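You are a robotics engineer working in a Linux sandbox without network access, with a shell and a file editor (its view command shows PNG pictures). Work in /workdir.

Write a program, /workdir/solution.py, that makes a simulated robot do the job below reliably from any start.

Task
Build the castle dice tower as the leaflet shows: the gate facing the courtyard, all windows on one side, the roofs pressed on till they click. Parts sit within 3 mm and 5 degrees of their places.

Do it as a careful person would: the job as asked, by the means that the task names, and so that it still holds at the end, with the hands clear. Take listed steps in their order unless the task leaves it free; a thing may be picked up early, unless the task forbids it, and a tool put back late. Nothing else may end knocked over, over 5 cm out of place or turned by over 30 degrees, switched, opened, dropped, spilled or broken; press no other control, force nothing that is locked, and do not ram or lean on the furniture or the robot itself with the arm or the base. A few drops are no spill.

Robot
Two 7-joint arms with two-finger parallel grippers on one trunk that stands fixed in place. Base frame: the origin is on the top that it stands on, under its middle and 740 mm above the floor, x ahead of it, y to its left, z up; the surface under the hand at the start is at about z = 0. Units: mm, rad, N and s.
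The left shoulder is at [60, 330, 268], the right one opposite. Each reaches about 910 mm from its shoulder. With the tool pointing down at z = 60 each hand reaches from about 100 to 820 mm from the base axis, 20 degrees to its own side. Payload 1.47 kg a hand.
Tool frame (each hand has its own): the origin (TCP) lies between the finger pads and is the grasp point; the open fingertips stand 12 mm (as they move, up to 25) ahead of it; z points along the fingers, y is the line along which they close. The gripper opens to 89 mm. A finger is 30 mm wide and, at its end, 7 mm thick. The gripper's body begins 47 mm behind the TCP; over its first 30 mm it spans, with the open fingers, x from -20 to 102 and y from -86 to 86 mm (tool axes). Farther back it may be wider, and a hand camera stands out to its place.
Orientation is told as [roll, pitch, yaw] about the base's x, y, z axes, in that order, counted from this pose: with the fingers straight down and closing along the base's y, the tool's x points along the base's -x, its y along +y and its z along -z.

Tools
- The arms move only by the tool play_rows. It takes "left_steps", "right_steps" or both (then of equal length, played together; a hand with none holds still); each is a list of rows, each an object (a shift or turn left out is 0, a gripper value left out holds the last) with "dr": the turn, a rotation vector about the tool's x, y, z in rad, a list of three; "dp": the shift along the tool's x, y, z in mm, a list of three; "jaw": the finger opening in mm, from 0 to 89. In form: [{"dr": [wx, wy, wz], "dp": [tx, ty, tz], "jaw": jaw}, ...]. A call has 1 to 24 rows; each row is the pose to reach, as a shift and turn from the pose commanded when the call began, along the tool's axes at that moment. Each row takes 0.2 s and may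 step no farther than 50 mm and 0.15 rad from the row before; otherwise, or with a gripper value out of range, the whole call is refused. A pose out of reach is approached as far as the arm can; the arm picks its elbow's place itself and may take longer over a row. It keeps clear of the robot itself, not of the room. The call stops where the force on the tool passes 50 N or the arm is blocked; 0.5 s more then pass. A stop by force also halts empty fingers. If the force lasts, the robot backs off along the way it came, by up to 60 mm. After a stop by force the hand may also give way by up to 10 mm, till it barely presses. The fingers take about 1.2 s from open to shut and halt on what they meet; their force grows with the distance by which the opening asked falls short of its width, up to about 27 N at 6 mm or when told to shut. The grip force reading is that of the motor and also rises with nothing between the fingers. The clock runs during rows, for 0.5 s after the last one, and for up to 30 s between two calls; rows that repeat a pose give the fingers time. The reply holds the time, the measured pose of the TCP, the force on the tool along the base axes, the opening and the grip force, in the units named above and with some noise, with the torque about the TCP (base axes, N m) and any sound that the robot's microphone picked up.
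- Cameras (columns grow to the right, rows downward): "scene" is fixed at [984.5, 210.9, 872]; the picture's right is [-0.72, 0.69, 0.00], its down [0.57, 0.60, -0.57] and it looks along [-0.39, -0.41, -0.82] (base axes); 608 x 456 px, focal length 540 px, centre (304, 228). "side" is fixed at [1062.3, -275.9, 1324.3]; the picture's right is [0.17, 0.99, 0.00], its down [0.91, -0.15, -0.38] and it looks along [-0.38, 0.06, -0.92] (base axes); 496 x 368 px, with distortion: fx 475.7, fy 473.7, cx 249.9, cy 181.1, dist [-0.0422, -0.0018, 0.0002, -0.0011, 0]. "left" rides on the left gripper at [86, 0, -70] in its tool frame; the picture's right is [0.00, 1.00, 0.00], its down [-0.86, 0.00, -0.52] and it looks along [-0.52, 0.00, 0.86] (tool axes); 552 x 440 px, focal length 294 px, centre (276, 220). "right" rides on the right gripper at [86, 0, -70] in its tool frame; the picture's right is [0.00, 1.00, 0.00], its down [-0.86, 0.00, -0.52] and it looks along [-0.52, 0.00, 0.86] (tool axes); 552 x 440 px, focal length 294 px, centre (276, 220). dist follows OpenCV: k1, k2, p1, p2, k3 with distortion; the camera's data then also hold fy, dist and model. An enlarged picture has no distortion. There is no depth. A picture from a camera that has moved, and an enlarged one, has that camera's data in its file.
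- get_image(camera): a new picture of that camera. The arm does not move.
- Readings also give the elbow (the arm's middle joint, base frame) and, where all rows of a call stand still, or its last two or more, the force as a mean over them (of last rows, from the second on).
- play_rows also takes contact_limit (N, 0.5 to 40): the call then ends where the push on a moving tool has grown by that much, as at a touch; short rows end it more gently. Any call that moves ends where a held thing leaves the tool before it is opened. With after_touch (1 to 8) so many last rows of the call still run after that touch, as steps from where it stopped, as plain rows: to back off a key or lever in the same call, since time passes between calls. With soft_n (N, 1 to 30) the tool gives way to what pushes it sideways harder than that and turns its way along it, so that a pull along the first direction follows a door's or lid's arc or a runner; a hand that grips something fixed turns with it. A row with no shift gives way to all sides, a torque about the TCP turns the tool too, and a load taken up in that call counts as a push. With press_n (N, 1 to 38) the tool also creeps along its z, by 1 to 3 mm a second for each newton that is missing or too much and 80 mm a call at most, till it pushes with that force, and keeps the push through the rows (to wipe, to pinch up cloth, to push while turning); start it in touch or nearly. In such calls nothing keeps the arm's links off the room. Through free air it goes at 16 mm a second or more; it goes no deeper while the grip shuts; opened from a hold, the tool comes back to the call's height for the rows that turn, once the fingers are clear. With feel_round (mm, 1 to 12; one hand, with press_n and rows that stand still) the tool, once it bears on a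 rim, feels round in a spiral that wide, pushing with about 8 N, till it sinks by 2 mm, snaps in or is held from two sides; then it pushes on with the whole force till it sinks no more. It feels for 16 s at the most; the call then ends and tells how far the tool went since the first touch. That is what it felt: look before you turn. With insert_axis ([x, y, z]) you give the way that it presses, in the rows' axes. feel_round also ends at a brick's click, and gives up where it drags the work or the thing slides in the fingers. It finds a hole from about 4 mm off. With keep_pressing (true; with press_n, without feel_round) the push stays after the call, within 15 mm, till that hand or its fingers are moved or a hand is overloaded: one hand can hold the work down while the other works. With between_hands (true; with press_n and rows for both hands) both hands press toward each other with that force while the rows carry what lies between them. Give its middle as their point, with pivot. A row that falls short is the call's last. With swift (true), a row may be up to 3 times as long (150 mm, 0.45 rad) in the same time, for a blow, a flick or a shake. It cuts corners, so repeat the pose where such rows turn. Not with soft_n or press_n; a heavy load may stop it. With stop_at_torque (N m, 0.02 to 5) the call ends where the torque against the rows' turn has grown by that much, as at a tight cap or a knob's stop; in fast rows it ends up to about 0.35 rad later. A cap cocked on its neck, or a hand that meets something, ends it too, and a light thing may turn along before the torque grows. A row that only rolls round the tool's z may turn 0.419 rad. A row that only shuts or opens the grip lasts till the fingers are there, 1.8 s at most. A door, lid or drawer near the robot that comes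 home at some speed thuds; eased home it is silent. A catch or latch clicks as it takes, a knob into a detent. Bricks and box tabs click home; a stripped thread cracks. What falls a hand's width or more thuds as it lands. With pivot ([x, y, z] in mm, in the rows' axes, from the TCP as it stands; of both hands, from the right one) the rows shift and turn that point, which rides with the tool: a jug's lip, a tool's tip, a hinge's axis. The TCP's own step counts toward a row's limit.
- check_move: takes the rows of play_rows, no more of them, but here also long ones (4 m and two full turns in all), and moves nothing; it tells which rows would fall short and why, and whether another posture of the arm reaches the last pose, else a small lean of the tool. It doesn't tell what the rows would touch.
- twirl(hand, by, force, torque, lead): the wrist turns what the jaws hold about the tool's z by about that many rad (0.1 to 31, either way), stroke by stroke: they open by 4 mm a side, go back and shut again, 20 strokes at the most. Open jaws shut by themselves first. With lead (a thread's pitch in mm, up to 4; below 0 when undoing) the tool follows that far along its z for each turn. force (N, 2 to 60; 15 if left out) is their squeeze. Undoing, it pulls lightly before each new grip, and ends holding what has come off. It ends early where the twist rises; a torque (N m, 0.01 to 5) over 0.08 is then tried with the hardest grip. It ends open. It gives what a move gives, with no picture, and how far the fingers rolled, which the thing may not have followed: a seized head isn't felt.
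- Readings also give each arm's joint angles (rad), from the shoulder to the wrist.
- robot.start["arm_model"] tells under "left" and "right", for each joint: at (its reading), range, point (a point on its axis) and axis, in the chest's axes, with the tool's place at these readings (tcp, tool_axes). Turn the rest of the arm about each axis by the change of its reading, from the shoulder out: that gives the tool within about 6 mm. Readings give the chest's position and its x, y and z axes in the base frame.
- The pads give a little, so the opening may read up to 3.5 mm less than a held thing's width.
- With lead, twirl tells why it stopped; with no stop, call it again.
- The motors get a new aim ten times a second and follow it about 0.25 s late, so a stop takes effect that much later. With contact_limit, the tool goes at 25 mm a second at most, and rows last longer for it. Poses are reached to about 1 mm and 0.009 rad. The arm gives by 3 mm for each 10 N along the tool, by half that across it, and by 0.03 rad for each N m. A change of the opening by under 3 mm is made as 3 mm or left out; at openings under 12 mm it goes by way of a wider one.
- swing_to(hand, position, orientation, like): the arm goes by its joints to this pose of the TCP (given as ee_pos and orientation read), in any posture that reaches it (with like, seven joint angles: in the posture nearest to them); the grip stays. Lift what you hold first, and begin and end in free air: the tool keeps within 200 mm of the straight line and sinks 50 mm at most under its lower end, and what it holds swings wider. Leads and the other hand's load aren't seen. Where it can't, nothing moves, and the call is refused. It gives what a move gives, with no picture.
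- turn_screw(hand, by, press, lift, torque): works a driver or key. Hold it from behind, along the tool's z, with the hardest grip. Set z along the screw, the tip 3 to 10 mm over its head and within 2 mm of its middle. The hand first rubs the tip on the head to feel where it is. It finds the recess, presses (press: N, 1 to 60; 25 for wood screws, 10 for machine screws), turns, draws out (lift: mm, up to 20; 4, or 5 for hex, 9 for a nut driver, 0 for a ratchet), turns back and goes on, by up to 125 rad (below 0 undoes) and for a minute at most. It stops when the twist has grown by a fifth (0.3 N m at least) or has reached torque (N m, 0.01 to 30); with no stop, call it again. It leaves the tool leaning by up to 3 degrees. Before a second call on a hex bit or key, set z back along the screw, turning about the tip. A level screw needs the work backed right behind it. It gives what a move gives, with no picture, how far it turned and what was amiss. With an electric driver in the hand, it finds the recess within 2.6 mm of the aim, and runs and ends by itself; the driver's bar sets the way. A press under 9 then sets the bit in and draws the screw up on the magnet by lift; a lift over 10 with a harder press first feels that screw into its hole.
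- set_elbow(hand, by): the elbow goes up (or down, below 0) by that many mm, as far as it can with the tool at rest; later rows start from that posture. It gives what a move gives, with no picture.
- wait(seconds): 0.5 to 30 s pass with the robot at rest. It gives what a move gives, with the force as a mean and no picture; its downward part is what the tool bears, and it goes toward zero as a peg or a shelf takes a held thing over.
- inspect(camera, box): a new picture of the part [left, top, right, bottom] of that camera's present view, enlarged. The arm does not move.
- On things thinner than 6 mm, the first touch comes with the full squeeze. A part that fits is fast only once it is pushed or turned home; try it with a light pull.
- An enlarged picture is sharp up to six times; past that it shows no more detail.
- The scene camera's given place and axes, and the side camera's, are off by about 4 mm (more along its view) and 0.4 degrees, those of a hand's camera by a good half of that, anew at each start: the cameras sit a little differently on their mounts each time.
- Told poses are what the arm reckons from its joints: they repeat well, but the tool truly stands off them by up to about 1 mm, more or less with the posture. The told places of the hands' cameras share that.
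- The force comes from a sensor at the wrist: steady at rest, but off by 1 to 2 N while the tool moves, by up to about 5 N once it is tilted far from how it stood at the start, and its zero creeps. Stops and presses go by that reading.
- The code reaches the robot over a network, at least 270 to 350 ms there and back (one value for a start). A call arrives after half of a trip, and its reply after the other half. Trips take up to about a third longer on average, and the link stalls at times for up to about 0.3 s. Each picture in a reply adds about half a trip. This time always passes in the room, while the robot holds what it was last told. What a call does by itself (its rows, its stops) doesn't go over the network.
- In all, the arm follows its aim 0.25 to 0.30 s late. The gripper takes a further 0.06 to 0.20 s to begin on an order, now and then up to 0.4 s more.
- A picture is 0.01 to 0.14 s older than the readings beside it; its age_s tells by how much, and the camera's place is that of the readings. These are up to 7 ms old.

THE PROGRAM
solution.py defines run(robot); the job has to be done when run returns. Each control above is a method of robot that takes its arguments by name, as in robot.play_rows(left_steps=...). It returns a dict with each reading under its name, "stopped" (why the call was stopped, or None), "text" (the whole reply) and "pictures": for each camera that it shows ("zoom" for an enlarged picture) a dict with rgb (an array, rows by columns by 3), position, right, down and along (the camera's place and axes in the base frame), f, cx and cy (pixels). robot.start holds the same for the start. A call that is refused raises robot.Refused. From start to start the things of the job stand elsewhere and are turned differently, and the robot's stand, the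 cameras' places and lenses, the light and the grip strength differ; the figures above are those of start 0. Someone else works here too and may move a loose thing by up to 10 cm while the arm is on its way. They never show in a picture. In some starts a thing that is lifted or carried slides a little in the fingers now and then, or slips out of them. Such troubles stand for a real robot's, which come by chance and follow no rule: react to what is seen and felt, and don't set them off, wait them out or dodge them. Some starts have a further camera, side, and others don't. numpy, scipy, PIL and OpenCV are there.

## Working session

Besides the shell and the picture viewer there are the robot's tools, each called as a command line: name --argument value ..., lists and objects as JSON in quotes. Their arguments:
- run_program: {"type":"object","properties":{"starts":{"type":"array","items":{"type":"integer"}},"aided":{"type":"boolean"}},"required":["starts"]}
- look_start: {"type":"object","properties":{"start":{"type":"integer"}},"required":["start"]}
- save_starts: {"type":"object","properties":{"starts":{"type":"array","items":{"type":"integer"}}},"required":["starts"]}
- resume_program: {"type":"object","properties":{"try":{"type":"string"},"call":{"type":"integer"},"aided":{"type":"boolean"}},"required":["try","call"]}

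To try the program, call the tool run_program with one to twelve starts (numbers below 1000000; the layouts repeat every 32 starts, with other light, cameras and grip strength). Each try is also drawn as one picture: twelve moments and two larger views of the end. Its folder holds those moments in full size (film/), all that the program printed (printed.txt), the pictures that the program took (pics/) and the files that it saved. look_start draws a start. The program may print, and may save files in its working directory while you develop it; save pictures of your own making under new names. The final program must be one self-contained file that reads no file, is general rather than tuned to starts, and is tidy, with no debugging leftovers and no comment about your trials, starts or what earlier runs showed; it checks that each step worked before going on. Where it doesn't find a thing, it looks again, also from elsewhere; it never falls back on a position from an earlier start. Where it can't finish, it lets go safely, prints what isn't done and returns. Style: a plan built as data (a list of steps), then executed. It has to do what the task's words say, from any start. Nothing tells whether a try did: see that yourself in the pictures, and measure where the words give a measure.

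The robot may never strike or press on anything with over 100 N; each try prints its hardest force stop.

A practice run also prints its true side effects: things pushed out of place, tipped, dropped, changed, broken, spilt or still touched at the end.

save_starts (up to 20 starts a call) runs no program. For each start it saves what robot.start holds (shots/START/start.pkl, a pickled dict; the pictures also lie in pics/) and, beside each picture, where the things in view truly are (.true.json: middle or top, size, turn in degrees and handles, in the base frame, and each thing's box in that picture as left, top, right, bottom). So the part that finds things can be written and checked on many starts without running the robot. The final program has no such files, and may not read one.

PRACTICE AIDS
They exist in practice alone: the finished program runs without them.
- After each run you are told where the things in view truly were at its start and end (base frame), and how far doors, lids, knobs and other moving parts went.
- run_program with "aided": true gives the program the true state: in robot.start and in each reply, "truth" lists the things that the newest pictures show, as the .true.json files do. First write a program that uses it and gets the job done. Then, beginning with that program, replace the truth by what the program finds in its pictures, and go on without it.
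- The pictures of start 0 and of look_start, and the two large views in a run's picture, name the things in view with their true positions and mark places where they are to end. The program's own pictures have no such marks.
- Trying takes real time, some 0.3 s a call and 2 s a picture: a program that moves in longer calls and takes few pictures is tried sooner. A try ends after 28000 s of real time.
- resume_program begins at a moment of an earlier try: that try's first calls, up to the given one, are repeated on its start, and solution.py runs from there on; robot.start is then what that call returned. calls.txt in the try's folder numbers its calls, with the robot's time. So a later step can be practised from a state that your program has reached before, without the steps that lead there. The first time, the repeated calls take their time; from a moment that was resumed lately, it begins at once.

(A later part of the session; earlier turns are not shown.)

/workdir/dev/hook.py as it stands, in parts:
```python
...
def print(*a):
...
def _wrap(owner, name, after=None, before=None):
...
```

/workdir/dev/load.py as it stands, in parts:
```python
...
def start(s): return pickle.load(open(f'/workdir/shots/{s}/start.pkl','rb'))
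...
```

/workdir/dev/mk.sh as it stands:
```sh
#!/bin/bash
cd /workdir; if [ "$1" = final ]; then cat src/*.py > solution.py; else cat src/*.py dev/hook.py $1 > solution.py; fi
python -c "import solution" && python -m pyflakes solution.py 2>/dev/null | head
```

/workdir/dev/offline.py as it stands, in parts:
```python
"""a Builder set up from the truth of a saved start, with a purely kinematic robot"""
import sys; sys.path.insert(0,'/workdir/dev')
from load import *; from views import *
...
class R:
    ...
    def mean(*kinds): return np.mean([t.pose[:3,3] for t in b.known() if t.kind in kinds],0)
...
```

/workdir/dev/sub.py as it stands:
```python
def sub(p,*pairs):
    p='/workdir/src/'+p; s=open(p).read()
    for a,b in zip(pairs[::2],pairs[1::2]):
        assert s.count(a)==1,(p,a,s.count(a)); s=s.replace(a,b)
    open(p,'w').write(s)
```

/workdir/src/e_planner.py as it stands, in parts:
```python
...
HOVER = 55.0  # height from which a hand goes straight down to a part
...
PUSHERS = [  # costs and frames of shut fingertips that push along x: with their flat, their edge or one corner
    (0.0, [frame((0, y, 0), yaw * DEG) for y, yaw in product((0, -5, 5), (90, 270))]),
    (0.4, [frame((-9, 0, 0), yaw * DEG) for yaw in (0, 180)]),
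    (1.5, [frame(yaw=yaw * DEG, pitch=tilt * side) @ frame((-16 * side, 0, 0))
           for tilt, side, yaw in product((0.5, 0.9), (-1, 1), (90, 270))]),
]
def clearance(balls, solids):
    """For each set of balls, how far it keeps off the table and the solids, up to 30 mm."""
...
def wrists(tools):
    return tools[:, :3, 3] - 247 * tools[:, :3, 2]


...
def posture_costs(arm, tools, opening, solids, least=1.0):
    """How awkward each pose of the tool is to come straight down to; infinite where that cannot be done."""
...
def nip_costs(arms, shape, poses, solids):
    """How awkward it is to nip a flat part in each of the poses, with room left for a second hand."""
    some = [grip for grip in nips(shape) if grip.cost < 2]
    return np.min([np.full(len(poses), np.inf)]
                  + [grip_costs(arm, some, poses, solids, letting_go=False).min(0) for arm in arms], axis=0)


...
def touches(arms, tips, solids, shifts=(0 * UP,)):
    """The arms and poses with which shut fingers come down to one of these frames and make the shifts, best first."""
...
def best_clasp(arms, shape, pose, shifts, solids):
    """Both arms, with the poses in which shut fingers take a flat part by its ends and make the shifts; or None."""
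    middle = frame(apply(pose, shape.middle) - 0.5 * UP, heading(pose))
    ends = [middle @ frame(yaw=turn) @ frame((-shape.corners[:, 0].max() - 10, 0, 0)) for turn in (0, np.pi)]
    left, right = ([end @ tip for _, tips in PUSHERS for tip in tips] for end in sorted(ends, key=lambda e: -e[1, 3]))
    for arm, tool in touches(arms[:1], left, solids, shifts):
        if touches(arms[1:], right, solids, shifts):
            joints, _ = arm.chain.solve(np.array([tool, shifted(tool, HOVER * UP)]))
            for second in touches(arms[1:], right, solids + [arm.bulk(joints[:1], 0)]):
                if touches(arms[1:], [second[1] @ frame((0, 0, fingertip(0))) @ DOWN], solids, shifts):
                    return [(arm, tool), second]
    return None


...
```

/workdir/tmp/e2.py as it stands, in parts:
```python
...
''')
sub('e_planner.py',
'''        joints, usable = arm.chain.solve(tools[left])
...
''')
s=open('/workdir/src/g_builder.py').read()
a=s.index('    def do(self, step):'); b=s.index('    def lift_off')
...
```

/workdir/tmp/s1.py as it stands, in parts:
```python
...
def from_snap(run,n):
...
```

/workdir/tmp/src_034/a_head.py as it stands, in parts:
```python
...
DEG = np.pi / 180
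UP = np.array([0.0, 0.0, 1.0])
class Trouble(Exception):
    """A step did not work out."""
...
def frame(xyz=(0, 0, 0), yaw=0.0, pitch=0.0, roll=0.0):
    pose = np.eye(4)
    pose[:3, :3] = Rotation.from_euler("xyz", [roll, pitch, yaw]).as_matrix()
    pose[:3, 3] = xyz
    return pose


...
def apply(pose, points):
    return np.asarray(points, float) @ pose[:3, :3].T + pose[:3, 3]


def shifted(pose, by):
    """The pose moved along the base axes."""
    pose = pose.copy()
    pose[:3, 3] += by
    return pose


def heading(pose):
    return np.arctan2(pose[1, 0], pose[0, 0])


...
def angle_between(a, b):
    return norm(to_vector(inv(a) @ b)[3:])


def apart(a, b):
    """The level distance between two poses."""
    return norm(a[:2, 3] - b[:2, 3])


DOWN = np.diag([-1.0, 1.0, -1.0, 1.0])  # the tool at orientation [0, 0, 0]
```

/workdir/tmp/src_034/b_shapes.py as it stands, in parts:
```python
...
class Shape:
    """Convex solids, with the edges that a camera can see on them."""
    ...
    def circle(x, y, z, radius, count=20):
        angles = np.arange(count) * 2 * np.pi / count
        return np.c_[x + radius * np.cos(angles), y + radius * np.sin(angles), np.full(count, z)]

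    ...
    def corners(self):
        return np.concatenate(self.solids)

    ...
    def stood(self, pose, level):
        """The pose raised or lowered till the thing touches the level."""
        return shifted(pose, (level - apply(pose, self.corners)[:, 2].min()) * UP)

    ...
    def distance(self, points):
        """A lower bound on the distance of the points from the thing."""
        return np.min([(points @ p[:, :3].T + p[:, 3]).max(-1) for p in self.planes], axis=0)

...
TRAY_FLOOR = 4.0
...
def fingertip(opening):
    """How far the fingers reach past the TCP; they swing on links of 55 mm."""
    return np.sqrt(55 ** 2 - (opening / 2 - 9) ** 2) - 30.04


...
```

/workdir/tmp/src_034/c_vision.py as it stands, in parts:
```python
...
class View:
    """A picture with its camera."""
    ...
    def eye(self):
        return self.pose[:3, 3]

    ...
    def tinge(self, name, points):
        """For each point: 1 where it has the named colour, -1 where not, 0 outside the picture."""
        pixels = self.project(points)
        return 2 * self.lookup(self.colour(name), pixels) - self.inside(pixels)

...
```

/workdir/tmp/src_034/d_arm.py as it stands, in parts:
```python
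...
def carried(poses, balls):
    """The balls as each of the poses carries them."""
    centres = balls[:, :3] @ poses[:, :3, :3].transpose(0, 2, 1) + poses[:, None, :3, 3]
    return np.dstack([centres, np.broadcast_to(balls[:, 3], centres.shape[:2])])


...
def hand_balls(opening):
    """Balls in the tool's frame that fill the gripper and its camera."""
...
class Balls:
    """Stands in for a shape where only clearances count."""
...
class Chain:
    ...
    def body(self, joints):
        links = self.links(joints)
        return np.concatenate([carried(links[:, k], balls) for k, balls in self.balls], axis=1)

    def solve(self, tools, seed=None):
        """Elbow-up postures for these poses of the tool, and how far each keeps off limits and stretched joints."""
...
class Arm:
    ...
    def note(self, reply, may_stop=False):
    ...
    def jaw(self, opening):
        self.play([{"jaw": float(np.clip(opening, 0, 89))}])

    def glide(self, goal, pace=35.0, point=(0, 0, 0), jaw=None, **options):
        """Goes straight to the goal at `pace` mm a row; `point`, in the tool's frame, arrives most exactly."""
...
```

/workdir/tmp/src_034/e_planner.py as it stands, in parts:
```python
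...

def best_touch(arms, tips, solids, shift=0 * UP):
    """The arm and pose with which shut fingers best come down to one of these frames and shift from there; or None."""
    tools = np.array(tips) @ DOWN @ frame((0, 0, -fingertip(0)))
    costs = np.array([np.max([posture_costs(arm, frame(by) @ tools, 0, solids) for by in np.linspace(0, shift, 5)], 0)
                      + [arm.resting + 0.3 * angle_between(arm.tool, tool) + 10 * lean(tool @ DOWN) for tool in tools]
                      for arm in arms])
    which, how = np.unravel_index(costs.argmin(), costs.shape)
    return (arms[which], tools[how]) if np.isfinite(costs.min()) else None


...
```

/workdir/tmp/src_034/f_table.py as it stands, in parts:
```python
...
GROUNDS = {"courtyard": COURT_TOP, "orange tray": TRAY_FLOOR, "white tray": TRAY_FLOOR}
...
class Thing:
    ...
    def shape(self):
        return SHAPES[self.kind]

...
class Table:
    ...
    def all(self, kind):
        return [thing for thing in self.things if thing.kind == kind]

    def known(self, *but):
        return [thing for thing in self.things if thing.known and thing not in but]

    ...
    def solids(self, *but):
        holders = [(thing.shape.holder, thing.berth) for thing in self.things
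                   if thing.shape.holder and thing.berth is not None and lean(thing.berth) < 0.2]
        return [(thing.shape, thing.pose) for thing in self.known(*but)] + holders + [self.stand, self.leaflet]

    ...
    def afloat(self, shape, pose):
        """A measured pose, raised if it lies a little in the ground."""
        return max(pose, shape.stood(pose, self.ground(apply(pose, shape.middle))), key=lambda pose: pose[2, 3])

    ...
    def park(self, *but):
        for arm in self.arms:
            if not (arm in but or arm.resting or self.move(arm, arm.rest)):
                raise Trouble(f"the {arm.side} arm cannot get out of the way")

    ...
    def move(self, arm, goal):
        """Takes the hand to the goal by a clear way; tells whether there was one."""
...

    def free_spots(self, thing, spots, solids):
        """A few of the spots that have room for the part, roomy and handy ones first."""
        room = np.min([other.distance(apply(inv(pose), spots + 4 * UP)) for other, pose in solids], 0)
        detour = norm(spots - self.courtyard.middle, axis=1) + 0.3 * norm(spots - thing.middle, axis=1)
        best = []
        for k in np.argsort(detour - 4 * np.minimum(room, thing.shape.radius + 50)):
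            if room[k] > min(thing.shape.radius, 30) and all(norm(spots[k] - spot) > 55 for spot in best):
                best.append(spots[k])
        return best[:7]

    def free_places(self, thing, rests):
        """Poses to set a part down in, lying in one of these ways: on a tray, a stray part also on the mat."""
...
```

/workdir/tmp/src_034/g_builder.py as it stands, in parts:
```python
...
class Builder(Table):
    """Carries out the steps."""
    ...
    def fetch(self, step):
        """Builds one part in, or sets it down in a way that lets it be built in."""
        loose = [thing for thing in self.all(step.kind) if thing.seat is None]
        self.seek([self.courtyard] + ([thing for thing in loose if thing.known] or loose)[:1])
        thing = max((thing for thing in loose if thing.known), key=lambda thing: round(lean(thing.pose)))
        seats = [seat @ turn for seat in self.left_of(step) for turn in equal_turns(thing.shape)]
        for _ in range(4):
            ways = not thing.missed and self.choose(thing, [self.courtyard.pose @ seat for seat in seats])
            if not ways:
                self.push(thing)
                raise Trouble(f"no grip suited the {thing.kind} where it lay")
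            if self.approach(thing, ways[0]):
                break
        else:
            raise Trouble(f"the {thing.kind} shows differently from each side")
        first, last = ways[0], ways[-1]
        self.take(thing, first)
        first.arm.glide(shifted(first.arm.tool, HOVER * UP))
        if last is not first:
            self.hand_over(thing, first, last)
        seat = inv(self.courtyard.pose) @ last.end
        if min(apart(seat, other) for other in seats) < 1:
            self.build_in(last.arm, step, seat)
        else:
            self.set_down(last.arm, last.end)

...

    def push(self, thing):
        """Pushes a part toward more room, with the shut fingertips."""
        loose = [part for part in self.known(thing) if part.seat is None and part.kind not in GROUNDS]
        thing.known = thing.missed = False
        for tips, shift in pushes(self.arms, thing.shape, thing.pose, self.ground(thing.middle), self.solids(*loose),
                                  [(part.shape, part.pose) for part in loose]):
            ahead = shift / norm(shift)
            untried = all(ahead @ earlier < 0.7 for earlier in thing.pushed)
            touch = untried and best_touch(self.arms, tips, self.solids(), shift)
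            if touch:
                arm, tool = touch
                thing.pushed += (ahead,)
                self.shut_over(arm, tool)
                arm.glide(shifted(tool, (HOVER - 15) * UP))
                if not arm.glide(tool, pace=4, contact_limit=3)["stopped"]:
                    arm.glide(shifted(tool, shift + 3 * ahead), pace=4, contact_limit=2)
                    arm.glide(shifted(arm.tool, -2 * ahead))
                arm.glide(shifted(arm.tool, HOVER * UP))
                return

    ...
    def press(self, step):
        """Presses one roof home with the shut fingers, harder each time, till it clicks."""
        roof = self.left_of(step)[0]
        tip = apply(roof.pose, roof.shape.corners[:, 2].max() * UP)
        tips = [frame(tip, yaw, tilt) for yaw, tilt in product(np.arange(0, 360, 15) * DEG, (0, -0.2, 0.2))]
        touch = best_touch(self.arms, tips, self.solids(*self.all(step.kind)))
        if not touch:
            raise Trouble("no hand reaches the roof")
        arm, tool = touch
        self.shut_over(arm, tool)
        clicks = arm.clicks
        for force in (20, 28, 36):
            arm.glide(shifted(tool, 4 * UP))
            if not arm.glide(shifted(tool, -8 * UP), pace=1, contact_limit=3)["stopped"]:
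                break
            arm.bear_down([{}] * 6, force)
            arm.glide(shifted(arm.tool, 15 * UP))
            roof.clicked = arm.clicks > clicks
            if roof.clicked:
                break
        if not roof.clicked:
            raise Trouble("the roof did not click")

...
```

```bash
cd /workdir && cat > tmp/e.py <<'EOF'
import sys; sys.path.insert(0,'/workdir/dev')
from sub import sub
sub('e_planner.py',
'''    left, right = ([end @ tip for _, tips in PUSHERS for tip in tips] for end in sorted(ends, key=lambda e: -e[1, 3]))
    for arm, tool in touches(arms[:1], left, solids, shifts):
        if touches(arms[1:], right, solids, shifts):
            joints, _ = arm.chain.solve(np.array([tool, shifted(tool, HOVER * UP)]))
            for second in touches(arms[1:], right, solids + [arm.bulk(joints[:1], 0)]):
                if touches(arms[1:], [second[1] @ frame((0, 0, fingertip(0))) @ DOWN], solids, shifts):
                    return [(arm, tool), second]
    return None
''','''    lefts, rights = (touches([arm], [end @ tip for _, tips in PUSHERS for tip in tips], solids, shifts)
                     for arm, end in zip(arms, sorted(ends, key=lambda end: -end[1, 3])))
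    for (left, first), (right, second) in product(lefts, rights):
        bulk = left.bulk(left.chain.solve(first[None])[0], 0)
        if np.isfinite(posture_costs(right, second[None], 0, [bulk])[0]):
            return [(left, first), (right, second)]
    return None
''')
sub('g_builder.py',
'''            touch = untried and best_touch(self.arms, tips, self.solids(), shift)
            if touch:
                arm, tool = touch
''','''            ways = untried and touches(self.arms, tips, self.solids(), np.linspace(0, shift, 5))
            if ways:
                arm, tool = ways[0]
''',
'''        touch = best_touch(self.arms, tips, self.solids(*self.all(step.kind)))
        if not touch:
            raise Trouble("no hand reaches the roof")
        arm, tool = touch
''','''        ways = touches(self.arms, tips, self.solids(*self.all(step.kind)))
        if not ways:
            raise Trouble("no hand reaches the roof")
        arm, tool = ways[0]
''')
EOF
python tmp/e.py
sed -i "s/^_wrap(globals(), 'best_touch'.*/_wrap(globals(), 'touches', lambda r, b, dt, arms, tips, solids, shifts=(0,): r and len(arms) > 1 and np.any(shifts) and print(f'== PUSH {shifts[-1]} from {r[0][1][:3, 3]} tilt {lean(r[0][1] @ DOWN) \/ DEG:.0f}'))/" dev/hook.py
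sed -i "s/best_touch/touches/" dev/offline.py
dev/mk.sh; cat > tmp/s2.py <<'EOF'
import sys; sys.path.insert(0,'/workdir/tmp')
from s1 import *
import time
b,log=from_snap('034_start150',122)
b.scene=View(start(22)['pictures']['scene'])
t=[t for t in b.all('long rampart') if t.seat is None][0]
print(t.pose[:3,3], b.all('white tray')[0].pose[:3,3])
pose=b.afloat(t.shape,t.pose)
places=[p for p in b.free_places(t,[pose]) if angle_between(p,pose)<0.01]
c=nip_costs(b.arms,t.shape,places,b.solids(t))
for p,cc in zip(places,c):
    shift=p[:3,3]-pose[:3,3]
    t0=time.time()
    w=best_clasp(b.arms,t.shape,pose,[0*UP,shift],b.solids(t))
    print(np.round(shift),cc,w and [(a.side,np.round(x[:3,3]),np.round(x[:3,2],2),np.round(x[:3,0],2)) for a,x in w],time.time()-t0)
EOF
OMP_NUM_THREADS=1 python tmp/s2.py; sed -n 1,40p dev/offline.py
```

```text
[656.11  38.79   6.44] [556.29  97.13   0.  ]
[  17. -298.   -4.] 0.15864779510536617 None 0.05299735069274902
[  17. -238.   -4.] 0.1586465847661424 None 0.04891252517700195
[-223. -328.   -4.] 0.3418810431982526 None 0.042897939682006836
[-118. -343.   -4.] 0.16586440497701352 None 0.030247211456298828
[  17. -178.   -4.] 0.9127570603299473 None 0.05511355400085449
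"""a Builder set up from the truth of a saved start, with a purely kinematic robot"""
import sys; sys.path.insert(0,'/workdir/dev')
from load import *; from views import *
M=load(); globals().update({k:v for k,v in vars(M).items() if not k.startswith('__')})
np.set_printoptions(precision=2,suppress=True,linewidth=200)
LEAF=pickle.load(open('/workdir/tmp/leaf.pkl','rb'))
_rng=np.random.default_rng()
class R:
    class Refused(Exception): pass
def put(arm,joints=None,tool=None):
    if joints is None:
        joints,lee=arm.chain.solve(tool[None],arm.joints); joints=joints[0]
        if lee[0]<0: arm.readings.setdefault('warn',[]).append('unreach')
    tool=arm.chain.tools(joints)[0]
    arm.readings.update({arm.side+'_joint angles':joints,arm.side+'_ee_pos':tool[:3,3],arm.side+'_orientation':Rotation.from_matrix((tool@DOWN)[:3,:3]).as_euler('xyz')})
    if arm.load: arm.load.pose=arm.tool@inv(arm.grip.hold)
Arm.swing=lambda a,j:put(a,j)
Arm.glide=lambda a,g,*x,**k:put(a,tool=g)
Arm.jaw=lambda a,o:a.readings.update({a.side+'_opening':o})
def builder(s):
    r=R(); r.start=start(s)
    b=Builder(r,[Thing(kind,home) for home,kinds in KIT.items() for kind in kinds])
    b.park()
    for t in truth(s):
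        k=kind_of(t); p=true_pose(M,t)
        if t['tilt']>20: p=SHAPES[k].stood(p,4)
        th=[x for x in b.all(k) if not x.known]
        if th: b.relocate(th[0],p)
    def mean(*kinds): return np.mean([t.pose[:3,3] for t in b.known() if t.kind in kinds],0)
    lr=b.all('long rampart')[0].pose; h=heading(lr)
    sr=b.all('short rampart')[0].pose[:3,3]; d=(sr-mean('long rampart'))[:2]; 
    if d@[np.cos(h),np.sin(h)]<0: h+=np.pi
    b.relocate(b.all('white tray')[0],frame(sr*(1,1,0),h)@frame((-75,95,0),np.pi/2))
    b.relocate(b.all('orange tray')[0],frame(mean('gatehouse','crown','beige storey','purple storey')*(1,1,0),h+np.pi/2))
    b.leaflet=(LEAFLETS[0],LEAF[s][0]) if s!=25 else (LEAFLETS[1],frame((334,-117,0),44*DEG))
    return b
def desc(ways,final):
    if not ways: return 'NONE'
    return ('' if final else 'RELAY ')+'+'.join(f"{w.arm.side[0]} c{w.cost:.1f} t{lean(w.source@w.grip.hold@DOWN)/DEG:.0f}>{lean(w.end@w.grip.hold@DOWN)/DEG:.0f}" for w in ways)
def play(b,t,ways,spot=False):
```

```bash
cd /workdir && cat > tmp/s2.py <<'EOF'
import sys; sys.path.insert(0,'/workdir/tmp')
from s1 import *
import time
b,log=from_snap('034_start150',122)
b.scene=View(start(22)['pictures']['scene'])
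t=[t for t in b.all('long rampart') if t.seat is None][0]
tray=b.all('white tray')[0].pose
print(t.pose[:3,3], tray[:3,3], heading(tray)/DEG, apply(inv(tray),apply(t.pose,t.shape.corners)).min(0), apply(inv(tray),apply(t.pose,t.shape.corners)).max(0))
pose=b.afloat(t.shape,t.pose); shape=t.shape; solids=b.solids(t)
middle = frame(apply(pose, shape.middle) - 0.5 * UP, heading(pose))
ends = [middle @ frame(yaw=turn) @ frame((-shape.corners[:, 0].max() - 10, 0, 0)) for turn in (0, np.pi)]
for arm,end in zip(b.arms,sorted(ends,key=lambda e:-e[1,3])):
    tools=np.array([end @ tip for _, tips in PUSHERS for tip in tips]) @ DOWN @ frame((0, 0, -fingertip(0)))
    print(arm.side,end[:3,3])
    print(clearance(carried(tools,hand_balls(0)),solids))
    print(posture_costs(arm,tools,0,solids))
    print(arm.chain.solve(tools)[1])
    print(np.round(tools[:,:3,2].T,2))
EOF
OMP_NUM_THREADS=1 python tmp/s2.py
```

```text
[656.11  38.79   6.44] [556.29  97.13   0.  ] 176.70040854106017 [-138.45    3.74    4.  ] [-101.57  100.23    8.87]
left [674.69  96.05   5.94]
[  0.5    0.5   -4.08  -4.08   1.53   1.53   2.44   2.44   2.44   2.44   2.44   2.44 -17.47 -13.97   2.44   2.44]
[ inf  inf  inf  inf 0.75 0.35 0.26 0.26  inf  inf  inf  inf  inf  inf  inf 1.03]
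[ 0.25  0.77  0.25  0.8   0.25  0.74  0.79  0.79  0.17 -1.   -1.    0.17  0.31 -1.   -1.    0.31]
[[ 0.    0.    0.    0.    0.    0.    0.    0.    0.48 -0.48 -0.48  0.48  0.78 -0.78 -0.78  0.78]
 [ 0.    0.    0.    0.    0.    0.    0.    0.   -0.01  0.01  0.01 -0.01 -0.02  0.02  0.02 -0.02]
 [-1.   -1.   -1.   -1.   -1.   -1.   -1.   -1.   -0.88 -0.88 -0.88 -0.88 -0.62 -0.62 -0.62 -0.62]]
right [671.53 -19.41   5.94]
[  2.44   2.44  -1.96  -1.96   2.44   2.44  -4.06  -4.06   2.44   2.44   2.44   2.44 -13.97 -18.04   2.44   2.44]
[ inf  inf  inf  inf  inf  inf  inf  inf  inf 0.62 0.62  inf  inf  inf 0.78  inf]
[ 0.55  0.41  0.5   0.41  0.59  0.41  0.58  0.58 -1.    0.31  0.31 -1.   -1.    0.4   0.4  -1.  ]
[[ 0.    0.    0.    0.    0.    0.    0.    0.   -0.48  0.48  0.48 -0.48 -0.78  0.78  0.78 -0.78]
 [ 0.    0.    0.    0.    0.    0.    0.    0.    0.01 -0.01 -0.01  0.01  0.02 -0.02 -0.02  0.02]
 [-1.   -1.   -1.   -1.   -1.   -1.   -1.   -1.   -0.88 -0.88 -0.88 -0.88 -0.62 -0.62 -0.62 -0.62]]
```

```bash
cd /workdir && cat >> tmp/s2.py <<'EOF'
print(arm.chain.points[0], norm(wrists(tools)-arm.chain.points[0],axis=1))
j,l=arm.chain.solve(tools); ja,la=arm.chain.solve(frame(HOVER*UP)@tools)
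print(la, np.abs(j-ja).max(1))
names=[x.kind for x in b.known(t)]
for k,s in enumerate(solids+arm.twin):
    c=clearance(arm.chain.body(j),[s]); h=clearance(carried(tools,hand_balls(0)),[s])
    if c.min()<10: print(k,len(solids),names[k] if k<len(names) else '',c)
EOF
OMP_NUM_THREADS=1 python tmp/s2.py | tail -8
```

```text
[ 0.55  0.41  0.5   0.41  0.59  0.41  0.58  0.58 -1.    0.31  0.31 -1.   -1.    0.4   0.4  -1.  ]
[[ 0.    0.    0.    0.    0.    0.    0.    0.   -0.48  0.48  0.48 -0.48 -0.78  0.78  0.78 -0.78]
 [ 0.    0.    0.    0.    0.    0.    0.    0.    0.01 -0.01 -0.01  0.01  0.02 -0.02 -0.02  0.02]
 [-1.   -1.   -1.   -1.   -1.   -1.   -1.   -1.   -0.88 -0.88 -0.88 -0.88 -0.62 -0.62 -0.62 -0.62]]
[  59.77 -330.02  268.  ] [686.16 686.16 690.56 690.56 681.77 681.77 681.92 681.92 790.16 587.   587.   790.16 873.23 523.5  523.5  873.23]
[ 0.52  0.41  0.47  0.41  0.56  0.41  0.55  0.56 -1.    0.39  0.39 -1.   -1.    0.38  0.38 -1.  ] [0.1  0.1  0.1  0.1  0.1  0.1  0.1  0.1  0.08 0.12 0.12 0.08 0.07 0.16 0.16 0.07]
22 24  [30.   30.   30.   30.   30.   30.   30.   30.    8.99 30.   30.    8.99  5.52 30.   30.    5.52]
23 24  [ -6.32  -6.28  -9.26  -9.22  -3.5   -3.47  -4.23  -4.18 -64.41  30.    30.   -64.42 -68.21  30.    30.   -68.21]
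```

```bash
cd /workdir && cat > tmp/s3.py <<'EOF'
import sys; sys.path.insert(0,'/workdir/tmp')
from s1 import *
b,log=from_snap('034_start150',122)
t=[t for t in b.all('long rampart') if t.seat is None][0]
pose=b.afloat(t.shape,t.pose); shape=t.shape; solids=b.solids(t)
middle = frame(apply(pose, shape.middle) - 0.5 * UP, heading(pose))
ends = sorted([middle @ frame(yaw=turn) @ frame((-shape.corners[:, 0].max() - 10, 0, 0)) for turn in (0, np.pi)],key=lambda e:-e[1,3])
L,Rr=[touches([arm],[end @ tip for _, tips in PUSHERS for tip in tips],solids) for arm,end in zip(b.arms,ends)]
for (l,a),(r,c) in product(L,Rr):
    jl=l.chain.solve(a[None])[0]; jr=r.chain.solve(c[None])[0]
    bulk=l.bulk(jl,0)
    raw=Balls(np.r_[carried(a[None],hand_balls(0))[0],l.chain.body(jl)[0]]),np.eye(4)
    out=[]
    for s in (bulk,raw):
        out+=[clearance(carried(c[None],hand_balls(0)),[s])[0],clearance(carried(shifted(c,55*UP)[None],hand_balls(0)),[s])[0],clearance(r.chain.body(jr),[s])[0]]
    print(np.round(a[:3,2],1),np.round(a[:3,0],1),np.round(c[:3,2],1),np.round(c[:3,0],1),np.round(out))
EOF
OMP_NUM_THREADS=1 python tmp/s3.py
```

```text
[ 0.  0. -1.] [ 1. -0.  0.] [ 0.5 -0.  -0.9] [ 0.9 -0.   0.5] [ 6.  7. 24.  6. 19. 30.]
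[ 0.  0. -1.] [ 1. -0.  0.] [ 0.5 -0.  -0.9] [-0.9  0.  -0.5] [ 6.  7. 24.  6. 19. 30.]
[ 0.  0. -1.] [ 1. -0.  0.] [ 0.8 -0.  -0.6] [ 0.6 -0.   0.8] [ 6. 20. 30.  6. 30. 30.]
[ 0.  0. -1.] [0. 1. 0.] [ 0.5 -0.  -0.9] [ 0.9 -0.   0.5] [ 6.  9. 30.  6. 16. 30.]
[ 0.  0. -1.] [0. 1. 0.] [ 0.5 -0.  -0.9] [-0.9  0.  -0.5] [ 6.  9. 30.  6. 16. 30.]
[ 0.  0. -1.] [0. 1. 0.] [ 0.8 -0.  -0.6] [ 0.6 -0.   0.8] [ 6. 20. 30.  6. 27. 30.]
[ 0.  0. -1.] [-0. -1.  0.] [ 0.5 -0.  -0.9] [ 0.9 -0.   0.5] [-24. -29.  17. -17. -22.  24.]
[ 0.  0. -1.] [-0. -1.  0.] [ 0.5 -0.  -0.9] [-0.9  0.  -0.5] [-24. -29.  17. -17. -22.  24.]
[ 0.  0. -1.] [-0. -1.  0.] [ 0.8 -0.  -0.6] [ 0.6 -0.   0.8] [ -0. -14.  30.   6.  -6.  30.]
[ 0.  0. -1.] [-1.  0.  0.] [ 0.5 -0.  -0.9] [ 0.9 -0.   0.5] [ 6.  7. 24.  6. 19. 30.]
[ 0.  0. -1.] [-1.  0.  0.] [ 0.5 -0.  -0.9] [-0.9  0.  -0.5] [ 6.  7. 24.  6. 19. 30.]
[ 0.  0. -1.] [-1.  0.  0.] [ 0.8 -0.  -0.6] [ 0.6 -0.   0.8] [ 6. 20. 30.  6. 30. 30.]
[ 0.8 -0.  -0.6] [ 0.6 -0.   0.8] [ 0.5 -0.  -0.9] [ 0.9 -0.   0.5] [ 6. 30. 27.  6. 30. 30.]
[ 0.8 -0.  -0.6] [ 0.6 -0.   0.8] [ 0.5 -0.  -0.9] [-0.9  0.  -0.5] [ 6. 30. 28.  6. 30. 30.]
[ 0.8 -0.  -0.6] [ 0.6 -0.   0.8] [ 0.8 -0.  -0.6] [ 0.6 -0.   0.8] [ -5.  10. -11.   6.  22.   6.]
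```

```bash
cd /workdir && cat > tmp/e.py <<'EOF'
import sys; sys.path.insert(0,'/workdir/dev')
from sub import sub
s=open('/workdir/src/f_table.py').read()
i=s.index('    def free_spots(')
new='''    # ---- finding room

    def tray_spots(self, thing):
        grid = product(*[np.linspace(-1, 1, 20) * (half - min(thing.shape.radius, 30)) for half in (128, 115)])
        grid = np.array([(x, y, TRAY_FLOOR) for x, y in grid])
        return np.concatenate([apply(tray.pose, grid) for tray in self.known(self.courtyard) if tray.kind in GROUNDS])

    def mat_spots(self, thing):
        grid = np.array(list(product(range(300, 700, 15), range(-500, 500, 15), (0,))))
        patch = np.concatenate([Shape.circle(0, 0, 0, share * thing.shape.radius + 10) for share in (0.3, 1)])
        return grid[self.scene.tinge("mat", grid[:, None] + patch).mean(1) > 0.7]

    def roomiest(self, thing, spots, solids):
        """A few of the spots that have room for the part, roomy and handy ones first."""
        room = np.min([other.distance(apply(inv(pose), spots + 4 * UP)) for other, pose in solids], 0)
        detour = norm(spots - self.courtyard.middle, axis=1) + 0.3 * norm(spots - thing.middle, axis=1)
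        best = []
        for k in np.argsort(detour - 4 * np.minimum(room, thing.shape.radius + 50)):
            if room[k] > min(thing.shape.radius, 30) and all(norm(spots[k] - spot) > 55 for spot in best):
                best.append(spots[k])
        return best[:7]

    def vacant(self, thing, spots, poses):
        """The part on each of the spots, turned as in each of the poses, where it touches nothing."""
        shape = thing.shape
        places = [shape.stood(shifted(pose, spot - apply(pose, shape.middle)), spot[2])
                  for spot, pose in product(spots, poses)]
        places = np.reshape(places, (-1, 4, 4))
        footprints = carried(places, np.c_[shape.wires, np.full(len(shape.wires), 6)])
        footprints[..., 2] = TRAY_FLOOR + 6
        return list(places[clearance(footprints, self.solids(thing)) > 0])

    def free_places(self, thing, rests):
        """Poses to set a part down in, lying in one of these ways: on a tray, a stray part also on the mat."""
        trays = [tray for tray in self.known(self.courtyard) if tray.kind in GROUNDS]
        spots = self.roomiest(thing, self.tray_spots(thing), self.solids(thing, *trays))
        if apart(thing.pose, thing.berth) > 10 or angle_between(thing.pose, thing.berth) > 0.5:
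            spots += self.roomiest(thing, self.mat_spots(thing), self.solids(thing))
        poses = [frame(yaw=yaw) @ rest for yaw, rest in product(np.arange(0, 360, 30) * DEG, rests)]
        return self.vacant(thing, spots, poses)
'''
open('/workdir/src/f_table.py','w').write(s[:i]+new)
sub('g_builder.py',
'''                self.push(thing)
                raise Trouble(f"no grip''','''                self.free(thing)
                raise Trouble(f"no grip''',
'''    def push(self, thing):
        """Pushes a part toward more room, with the shut fingertips."""
        loose = [part for part in self.known(thing) if part.seat is None and part.kind not in GROUNDS]
        thing.known = thing.missed = False
''','''    def free(self, thing):
        """Gets a part out of a place where no grip suits it."""
        thing.known = thing.missed = False
        lifts = sum(direction @ UP for direction in thing.pushed)
        if not ("rampart" in thing.kind and thing.flat and lifts < 1.5 and self.lift_out(thing)):
            self.push(thing)

    def lift_out(self, thing):
        """Carries a flat part to more room between the shut fingertips of both hands; tells whether there was a way."""
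        shape, solids, pose = thing.shape, self.solids(), self.afloat(thing.shape, thing.pose)
        spots = np.r_[self.tray_spots(thing), self.mat_spots(thing)]
        places = self.vacant(thing, spots[norm(spots - thing.middle, axis=1) < 220], [pose])
        costs = nip_costs(self.arms, shape, places, solids) + [apart(place, pose) / 100 for place in places]
        for k in np.argsort(costs)[:min(30, np.isfinite(costs).sum())]:
            shift = places[k][:3, 3] - pose[:3, 3]
            path = [*np.linspace(0, HOVER * UP, 4), *np.linspace(0, shift, 6)[1:] + HOVER * UP, shift + 15 * UP, shift]
            hands = best_clasp(self.arms, shape, pose, path[::2], solids)
            if hands:
                thing.pushed += (UP,)
                self.carry_between(hands, path)
                return True
        return False

    def carry_between(self, hands, path):
        """Brings both hands down, presses them toward each other along the path, and lifts them off."""
        self.park(hands[0][0])
        for arm, tool in hands:
            arm.jaw(0)
            if not self.move(arm, shifted(tool, HOVER * UP)):
                raise Trouble(f"the {arm.side} hand finds no clear way")
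            arm.glide(shifted(tool, (HOVER - 15) * UP))
            if arm.glide(tool, pace=4, contact_limit=3)["stopped"]:
                raise Trouble(f"the {arm.side} hand met something")
        path = path[:1] * 8 + path + path[-1:]
        rows = {f"{arm.side}_steps": [{"dp": (shift @ arm.tool[:3, :3]).tolist()} for shift in path] for arm in self.arms}
        for arm, reply in product(self.arms, [self.robot.play_rows(**rows, press_n=4, between_hands=True)]):
            arm.note(reply)
        for arm, other in (self.arms[::-1], self.arms):
            away = (arm.tool - other.tool)[:3, 3]
            arm.glide(shifted(arm.tool, 3 * away / norm(away)))
            arm.glide(shifted(arm.tool, HOVER * UP))

    def push(self, thing):
        """Pushes a part toward more room, with the shut fingertips."""
        loose = [part for part in self.known(thing) if part.seat is None and part.kind not in GROUNDS]
''')
EOF
python tmp/e.py; grep -n "pushed" src/*.py; grep -n "free_spots" src/* dev/*.py; sed -n 44,60p dev/hook.py;  sed -n 138,180p dev/hook.py; ls dev; cat dev/resume.* 2>/dev/null | head -30
```

```text
src/f_table.py:19:    pushed: tuple = ()  # the directions in which it was pushed without moving
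src/f_table.py:183:            thing.missed, thing.pushed = False, ()
src/g_builder.py:206:        lifts = sum(direction @ UP for direction in thing.pushed)
src/g_builder.py:221:                thing.pushed += (UP,)
src/g_builder.py:251:            untried = all(ahead @ earlier < 0.7 for earlier in thing.pushed)
src/g_builder.py:255:                thing.pushed += (ahead,)
def _wrap(owner, name, after=None, before=None):
    f = getattr(owner, name) if not isinstance(owner, dict) else owner[name]

    def w(*a, **k):
        b = before(*a, **k) if before else None
        t = _time.process_time()
        r = f(*a, **k)
        if after:
            after(r, b, _time.process_time() - t, *a, **k)
        return r
    w.__name__ = name
    owner.__setitem__(name, w) if isinstance(owner, dict) else setattr(owner, name, w)


def _v(pose):
    return f"{pose[:3, 3]} h{heading(pose) / DEG:.1f} l{lean(pose) / DEG:.1f}"



_SNAPS = {}
for _n in ('fetch', 'press', 'turn'):
    _wrap(Builder, _n, None, _snapshot)
_wrap(Arm, 'holds_at', None, lambda arm, pose: print(f'      holds {_d(arm.load.pose, pose)} in tool {(inv(arm.tool) @ pose)[:3, 3]}'))
_wrap(Arm, 'look', _looked)
_wrap(Arm, 'play', _played)
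_wrap(globals(), 'fit', _fitted)
_wrap(globals(), 'lock_on', _fitted)
_wrap(globals(), 'lock_on_askew', _fitted)
_wrap(Table, 'note_sighting', _sighted)
_wrap(Table, 'candidates', lambda r, b, dt, table, view, thing, others: print(
    f'      search {thing.kind} {dt:.0f}s', *[f'{x.quality:.2f}@{x.pose[0, 3]:.0f},{x.pose[1, 3]:.0f}' + 'L' * int(lean(x.pose) > .2) for x in r[:6]]))
_wrap(Table, '__init__', lambda r, b, dt, table, *a: _STATE.update(table=table))
_wrap(Table, 'survey', lambda r, b, dt, table: print('   leaflet', LEAFLETS.index(table.leaflet[0]), _v(table.leaflet[1])))
_wrap(Builder, 'choose', _chosen)
_wrap(globals(), 'best_turn', lambda w, b, dt, arms, shape, pose, angle, solids: print(f'== turn {angle / DEG:.1f}', w and f'{w.arm.side} c{w.cost:.1f} by {heading(inv(pose) @ w.end) / DEG:.0f} tilt {lean(w.source @ w.grip.hold @ DOWN) / DEG:.0f}'))
_wrap(globals(), 'plumbed', lambda r, b, dt, view, shape, pose, about: hasattr(view, 'entry') and view.entry['fits'].append(('plumbed', _name(shape), pose, r, 1)))
_wrap(globals(), 'touches', lambda r, b, dt, arms, tips, solids, shifts=(0,): r and len(arms) > 1 and np.any(shifts) and print(f'== PUSH {shifts[-1]} from {r[0][1][:3, 3]} tilt {lean(r[0][1] @ DOWN) / DEG:.0f}'))
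_wrap(Builder, 'dip_in', _leave, _enter)
_wrap(Builder, 'drop_in', _leave, _enter)
_run = run


def run(robot):
    snap = globals().get('_RESUME')
    if snap:
        _STATE['n'] = snap['n']
    proxy = _Proxy(robot)
    if snap:
        pictures = {side: dict(lens, rgb=np.zeros((*lens['size'][::-1], 3), 'u1'), position=np.zeros(3), right=(1, 0, 0), down=(0, 1, 0), along=(0, 0, 1))
                    for side, (_, lens) in zip(('left', 'right'), snap['arms'])}
        proxy.start = dict(robot.start, arm_model=snap['arm_model'], pictures=pictures)
        if 'left_ee_pos' not in proxy.start:
            proxy.start = dict(proxy.wait(seconds=0.5), arm_model=snap['arm_model'], pictures=pictures)
        Table.survey = lambda table: _restore(table, snap)
    try:
        _run(proxy)
    finally:
        _pickle.dump(_SNAPS, open('snaps.pkl', 'wb'))
        _pickle.dump(_LOG, open('log.pkl', 'wb'))
        import resource
base.py
big.py
calib.py
dims.py
drop.py
geom.py
hook.py
kin.py
load.py
mk.sh
multi.py
offline.py
ortho.py
pics.py
resume.py
show.py
sub.py
sum.py
views.py
"""resume.py RUN n [extra.py]: builds solution.py that starts from the snapshot at call n"""
import sys,pickle,subprocess
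snap=pickle.load(open(f'/workdir/runs/{sys.argv[1]}/snaps.pkl','rb'))[int(sys.argv[2])]
open('/workdir/tmp/resume_extra.py','w').write(f'\n_RESUME = _pickle.loads({pickle.dumps(snap)!r})\n'+(open(sys.argv[3]).read() if len(sys.argv)>3 else ''))
subprocess.run(['/workdir/dev/mk.sh','tmp/resume_extra.py'])
```

```bash
cd /workdir && sed -n 290,311p src/f_table.py; sed -n 124,137p dev/hook.py; grep -n "class View" -A32 src/c_vision.py | grep -n "mat"
```

```text
    def hints(self, scene, kind):
        """Where the scene camera suggests that a ground lies, with the mat round it."""
        def merit(result):
            border = SHAPES[kind].surroundings(result.pose, 30) * (1, 1, 0)
            return result.quality + 0.5 * scene.tinge("mat", border).mean()

        found = sorted(self.candidates(scene, self.all(kind)[0], []), key=merit, reverse=True)
        return [result.pose[:3, 3] for result in found[:4]] or [np.array([480.0, 0.0, 0.0])]

    def survey(self):
        """Finds the leaflet, the courtyard, the trays and the parts on them."""
        self.park()
        self.scene = scene = View(self.robot.get_image(camera="scene")["pictures"]["scene"])
        hints = {kind: self.hints(scene, kind) for kind in GROUNDS}
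        tents = [find_tent([scene], shape, facing(hints["courtyard"][0])) for shape in LEAFLETS]
        shape, tent = max(zip(LEAFLETS, tents), key=lambda pair: pair[1].quality)
        self.leaflet = shape, tent.pose
        self.seek([self.courtyard], hints["courtyard"])
        views = [scene] + [arm.look() for arm in self.arms if not arm.resting]
        self.leaflet = shape, find_tent(views, shape, np.array([[*tent.pose[:2, 3], heading(tent.pose)]])).pose
        for kind in GROUNDS:
            self.seek([thing for thing in self.things if thing.home == kind], hints[kind][:1])
def _snapshot(table, step=None):
    lens = lambda v: dict(f=v.f, cx=v.centre[0] + .5, cy=v.centre[1] + .5, size=v.size, mat=v.mat)
    _SNAPS[table.robot.n] = dict(n=table.robot.n, things=[dict(vars(t)) for t in table.things], arm_model=table.robot.start['arm_model'],
                                 leaflet=(LEAFLETS.index(table.leaflet[0]), table.leaflet[1]),
                                 arms=[(a.mount, lens(a.lens)) for a in table.arms])
    print(f'   snapshot {table.robot.n}')


def _restore(table, snap):
    for t, d in zip(table.things, snap['things']):
        vars(t).update(d)
    table.leaflet = LEAFLETS[snap['leaflet'][0]], snap['leaflet'][1]
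    for a, (mount, lens) in zip(table.arms, snap['arms']):
        a.mount, a.lens.mat, a.settled = mount, lens['mat'], False
4:56-    def __init__(self, picture, pose=None, mat=None):
10:62-        self.mat = mat_tint(self.rgb) if mat is None else mat
```

```bash
cd /workdir && python - <<'EOF'
s=open('dev/hook.py').read()
s=s.replace("""        proxy.start = dict(robot.start, arm_model=snap['arm_model'], pictures=pictures)
""","""        pictures['scene'] = robot.get_image(camera='scene')['pictures']['scene']
        proxy.start = dict(robot.start, arm_model=snap['arm_model'], pictures=pictures)
""")
s=s.replace("_wrap(Builder, 'dip_in', _leave, _enter)","""_wrap(Builder, 'carry_between', None, lambda b, hands, path: print('== CLASP', path[-1], [(a.side, t[:3, 3], t[:3, 2], t[:3, 0]) for a, t in hands]))
_wrap(Builder, 'dip_in', _leave, _enter)""")
open('dev/hook.py','w').write(s)
EOF
sed -n 1,43p dev/hook.py | cut -c1-220
dev/mk.sh; cat > tmp/s2.py <<'EOF'
import sys; sys.path.insert(0,'/workdir/tmp')
from s1 import *
import time
b,log=from_snap('034_start150',122)
b.scene=View(start(22)['pictures']['scene'])
t=[t for t in b.all('long rampart') if t.seat is None][0]
Builder.carry_between=lambda b,hands,path:print('== CLASP', path[-1], [(a.side, t[:3, 3], t[:3, 2], t[:3, 0]) for a, t in hands])
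t.known=False
t0=time.time(); print(b.lift_out(t),time.time()-t0)
EOF
OMP_NUM_THREADS=1 python tmp/s2.py
```

```text
# ---- development log
import pickle as _pickle, time as _time, sys as _sys, traceback as _tb
np.set_printoptions(precision=2, suppress=True, linewidth=250)
_LOG, _STATE, _LINES, _print = [], {}, [], print


def print(*a):
    line = ' '.join(map(str, a))
    _LINES.append(line)
    with open('dev.txt', 'a') as f:
        f.write(line + '\n')
    if not line.startswith((' ', '=')):
        _print(line)


class _Proxy:
    def __init__(self, robot):
        self._r, self.start, self.Refused, self.n = robot, robot.start, robot.Refused, _STATE.get('n', 0)

    def __getattr__(self, name):
        def call(**kw):
            self.n += 1
            try:
                r = getattr(self._r, name)(**kw)
            except self.Refused as e:
                self.n -= 1
                print(f'    #{self.n} REFUSED {name} {e}')
                raise
            side = kw.get('hand') or ('left' if 'left_steps' in kw else 'right' if 'right_steps' in kw else None)
            if side:
                rows = kw.get(side + '_steps', [{}])
                opt = {k: np.round(v, 2).tolist() for k, v in kw.items() if k in ('contact_limit', 'press_n', 'insert_axis', 'soft_n')}
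                heard = [l for l in r['text'].split('\n') if l.startswith('heard')]
                who = [f.f_code.co_name for f, _ in _tb.walk_stack(_sys._getframe(1))]
                who = [w for w in who if w not in ('play', 'glide', 'carry', 'w', 'swing', 'bear_down', 'call')][:2]
                print(f"    #{self.n} t{r['t']:.0f} {side[0]} {name[:5]} {'<'.join(who)} n{len(rows)} {opt or ''} p{np.array(r[side + '_ee_pos'])} "
                      f"F{np.array(r[side + '_wrist_force'])} o{r[side + '_opening']} {heard or ''} {(r['stopped'] or '')[:90]}")
            return r
        return call


== CLASP [-197.41    5.2     0.  ] [('left', array([665.66,  96.3 ,  33.53]), array([ 0.78, -0.02, -0.62]), array([ 0.62, -0.02,  0.78])), ('right', array([673.96, -19.47,  34.86]), array([ 0.48, -0.01, -0.88]), array([ 0.88, -0.02,  0.48]))]
True 2.7608425617218018
```

```bash
cd /workdir && cat >> tmp/s2.py <<'EOF'
self=b; thing=t
shape, solids, pose = thing.shape, self.solids(), self.afloat(thing.shape, thing.pose)
spots = np.r_[self.tray_spots(thing), self.mat_spots(thing)]
places = self.vacant(thing, spots[norm(spots - thing.middle, axis=1) < 220], [pose])
nc=nip_costs(self.arms, shape, places, solids)
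costs = nc + [apart(place, pose) / 100 for place in places]
print(len(places),b.leaflet[1][:3,3],heading(b.leaflet[1])/DEG, b.leaflet[0].corners)
for k in np.argsort(costs)[:30]:
    shift = places[k][:3, 3] - pose[:3, 3]
    path = [*np.linspace(0, HOVER * UP, 4), *np.linspace(0, shift, 6)[1:] + HOVER * UP, shift + 15 * UP, shift]
    h=best_clasp(self.arms, shape, pose, path[::2], solids)
    print(np.round(shift),round(nc[k],2),h and [np.round(x[:3,2],1) for a,x in h])
EOF
OMP_NUM_THREADS=1 python tmp/s2.py
```

```text
== CLASP [-197.41    5.2     0.  ] [('left', array([665.66,  96.3 ,  33.53]), array([ 0.78, -0.02, -0.62]), array([ 0.62, -0.02,  0.78])), ('right', array([673.96, -19.47,  34.86]), array([ 0.48, -0.01, -0.88]), array([ 0.88, -0.02,  0.48]))]
True 2.824754238128662
28 [ 345.75 -171.6     0.  ] 3.28112661460753 [[  -0. -211.    0.]
 [-151. -211.  262.]
 [  -0.  211.    0.]
 [-151.  211.  262.]
 [-300. -211.    0.]
 [-300.  211.    0.]]
[-15. 120.   0.] 0.11 None
[ -28. -133.   -4.] 0.2 None
[   2. -148.   -4.] 0.16 None
[-46. 122.   0.] 0.38 None
[   2. -163.   -4.] 0.16 None
[ -43. -133.   -4.] 0.4 None
[ -13. -148.   -4.] 0.4 None
[   2. -178.   -4.] 0.16 None
[ -13. -178.   -4.] 0.16 None
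[ -13. -163.   -4.] 0.4 None
[-197.   14.    0.] 0.11 None
[-197.    5.    0.] 0.11 [array([ 0.8, -0. , -0.6]), array([ 0.5, -0. , -0.9])]
[-198.   -4.    0.] 0.11 None
[   2. -193.   -4.] 0.16 None
[ -13. -193.   -4.] 0.16 None
[-207.   15.    0.] 0.11 None
[-208.    6.    0.] 0.11 [array([ 0.8, -0. , -0.6]), array([ 0.5, -0. , -0.9])]
[-208.   -3.    0.] 0.11 None
[   2. -208.   -4.] 0.16 None
[ -13. -208.   -4.] 0.16 None
[  17. -208.   -4.] 0.16 None
[-217.   15.    0.] 0.11 None
[-218.    6.    0.] 0.11 [array([ 0.8, -0. , -0.6]), array([ 0.5, -0. , -0.9])]
[-219.   -3.    0.] 0.11 None
[  17. -148.   -4.] 1.01 None
[  17. -163.   -4.] 0.96 None
[  17. -178.   -4.] 0.91 None
[  17. -193.   -4.] 0.87 None
```

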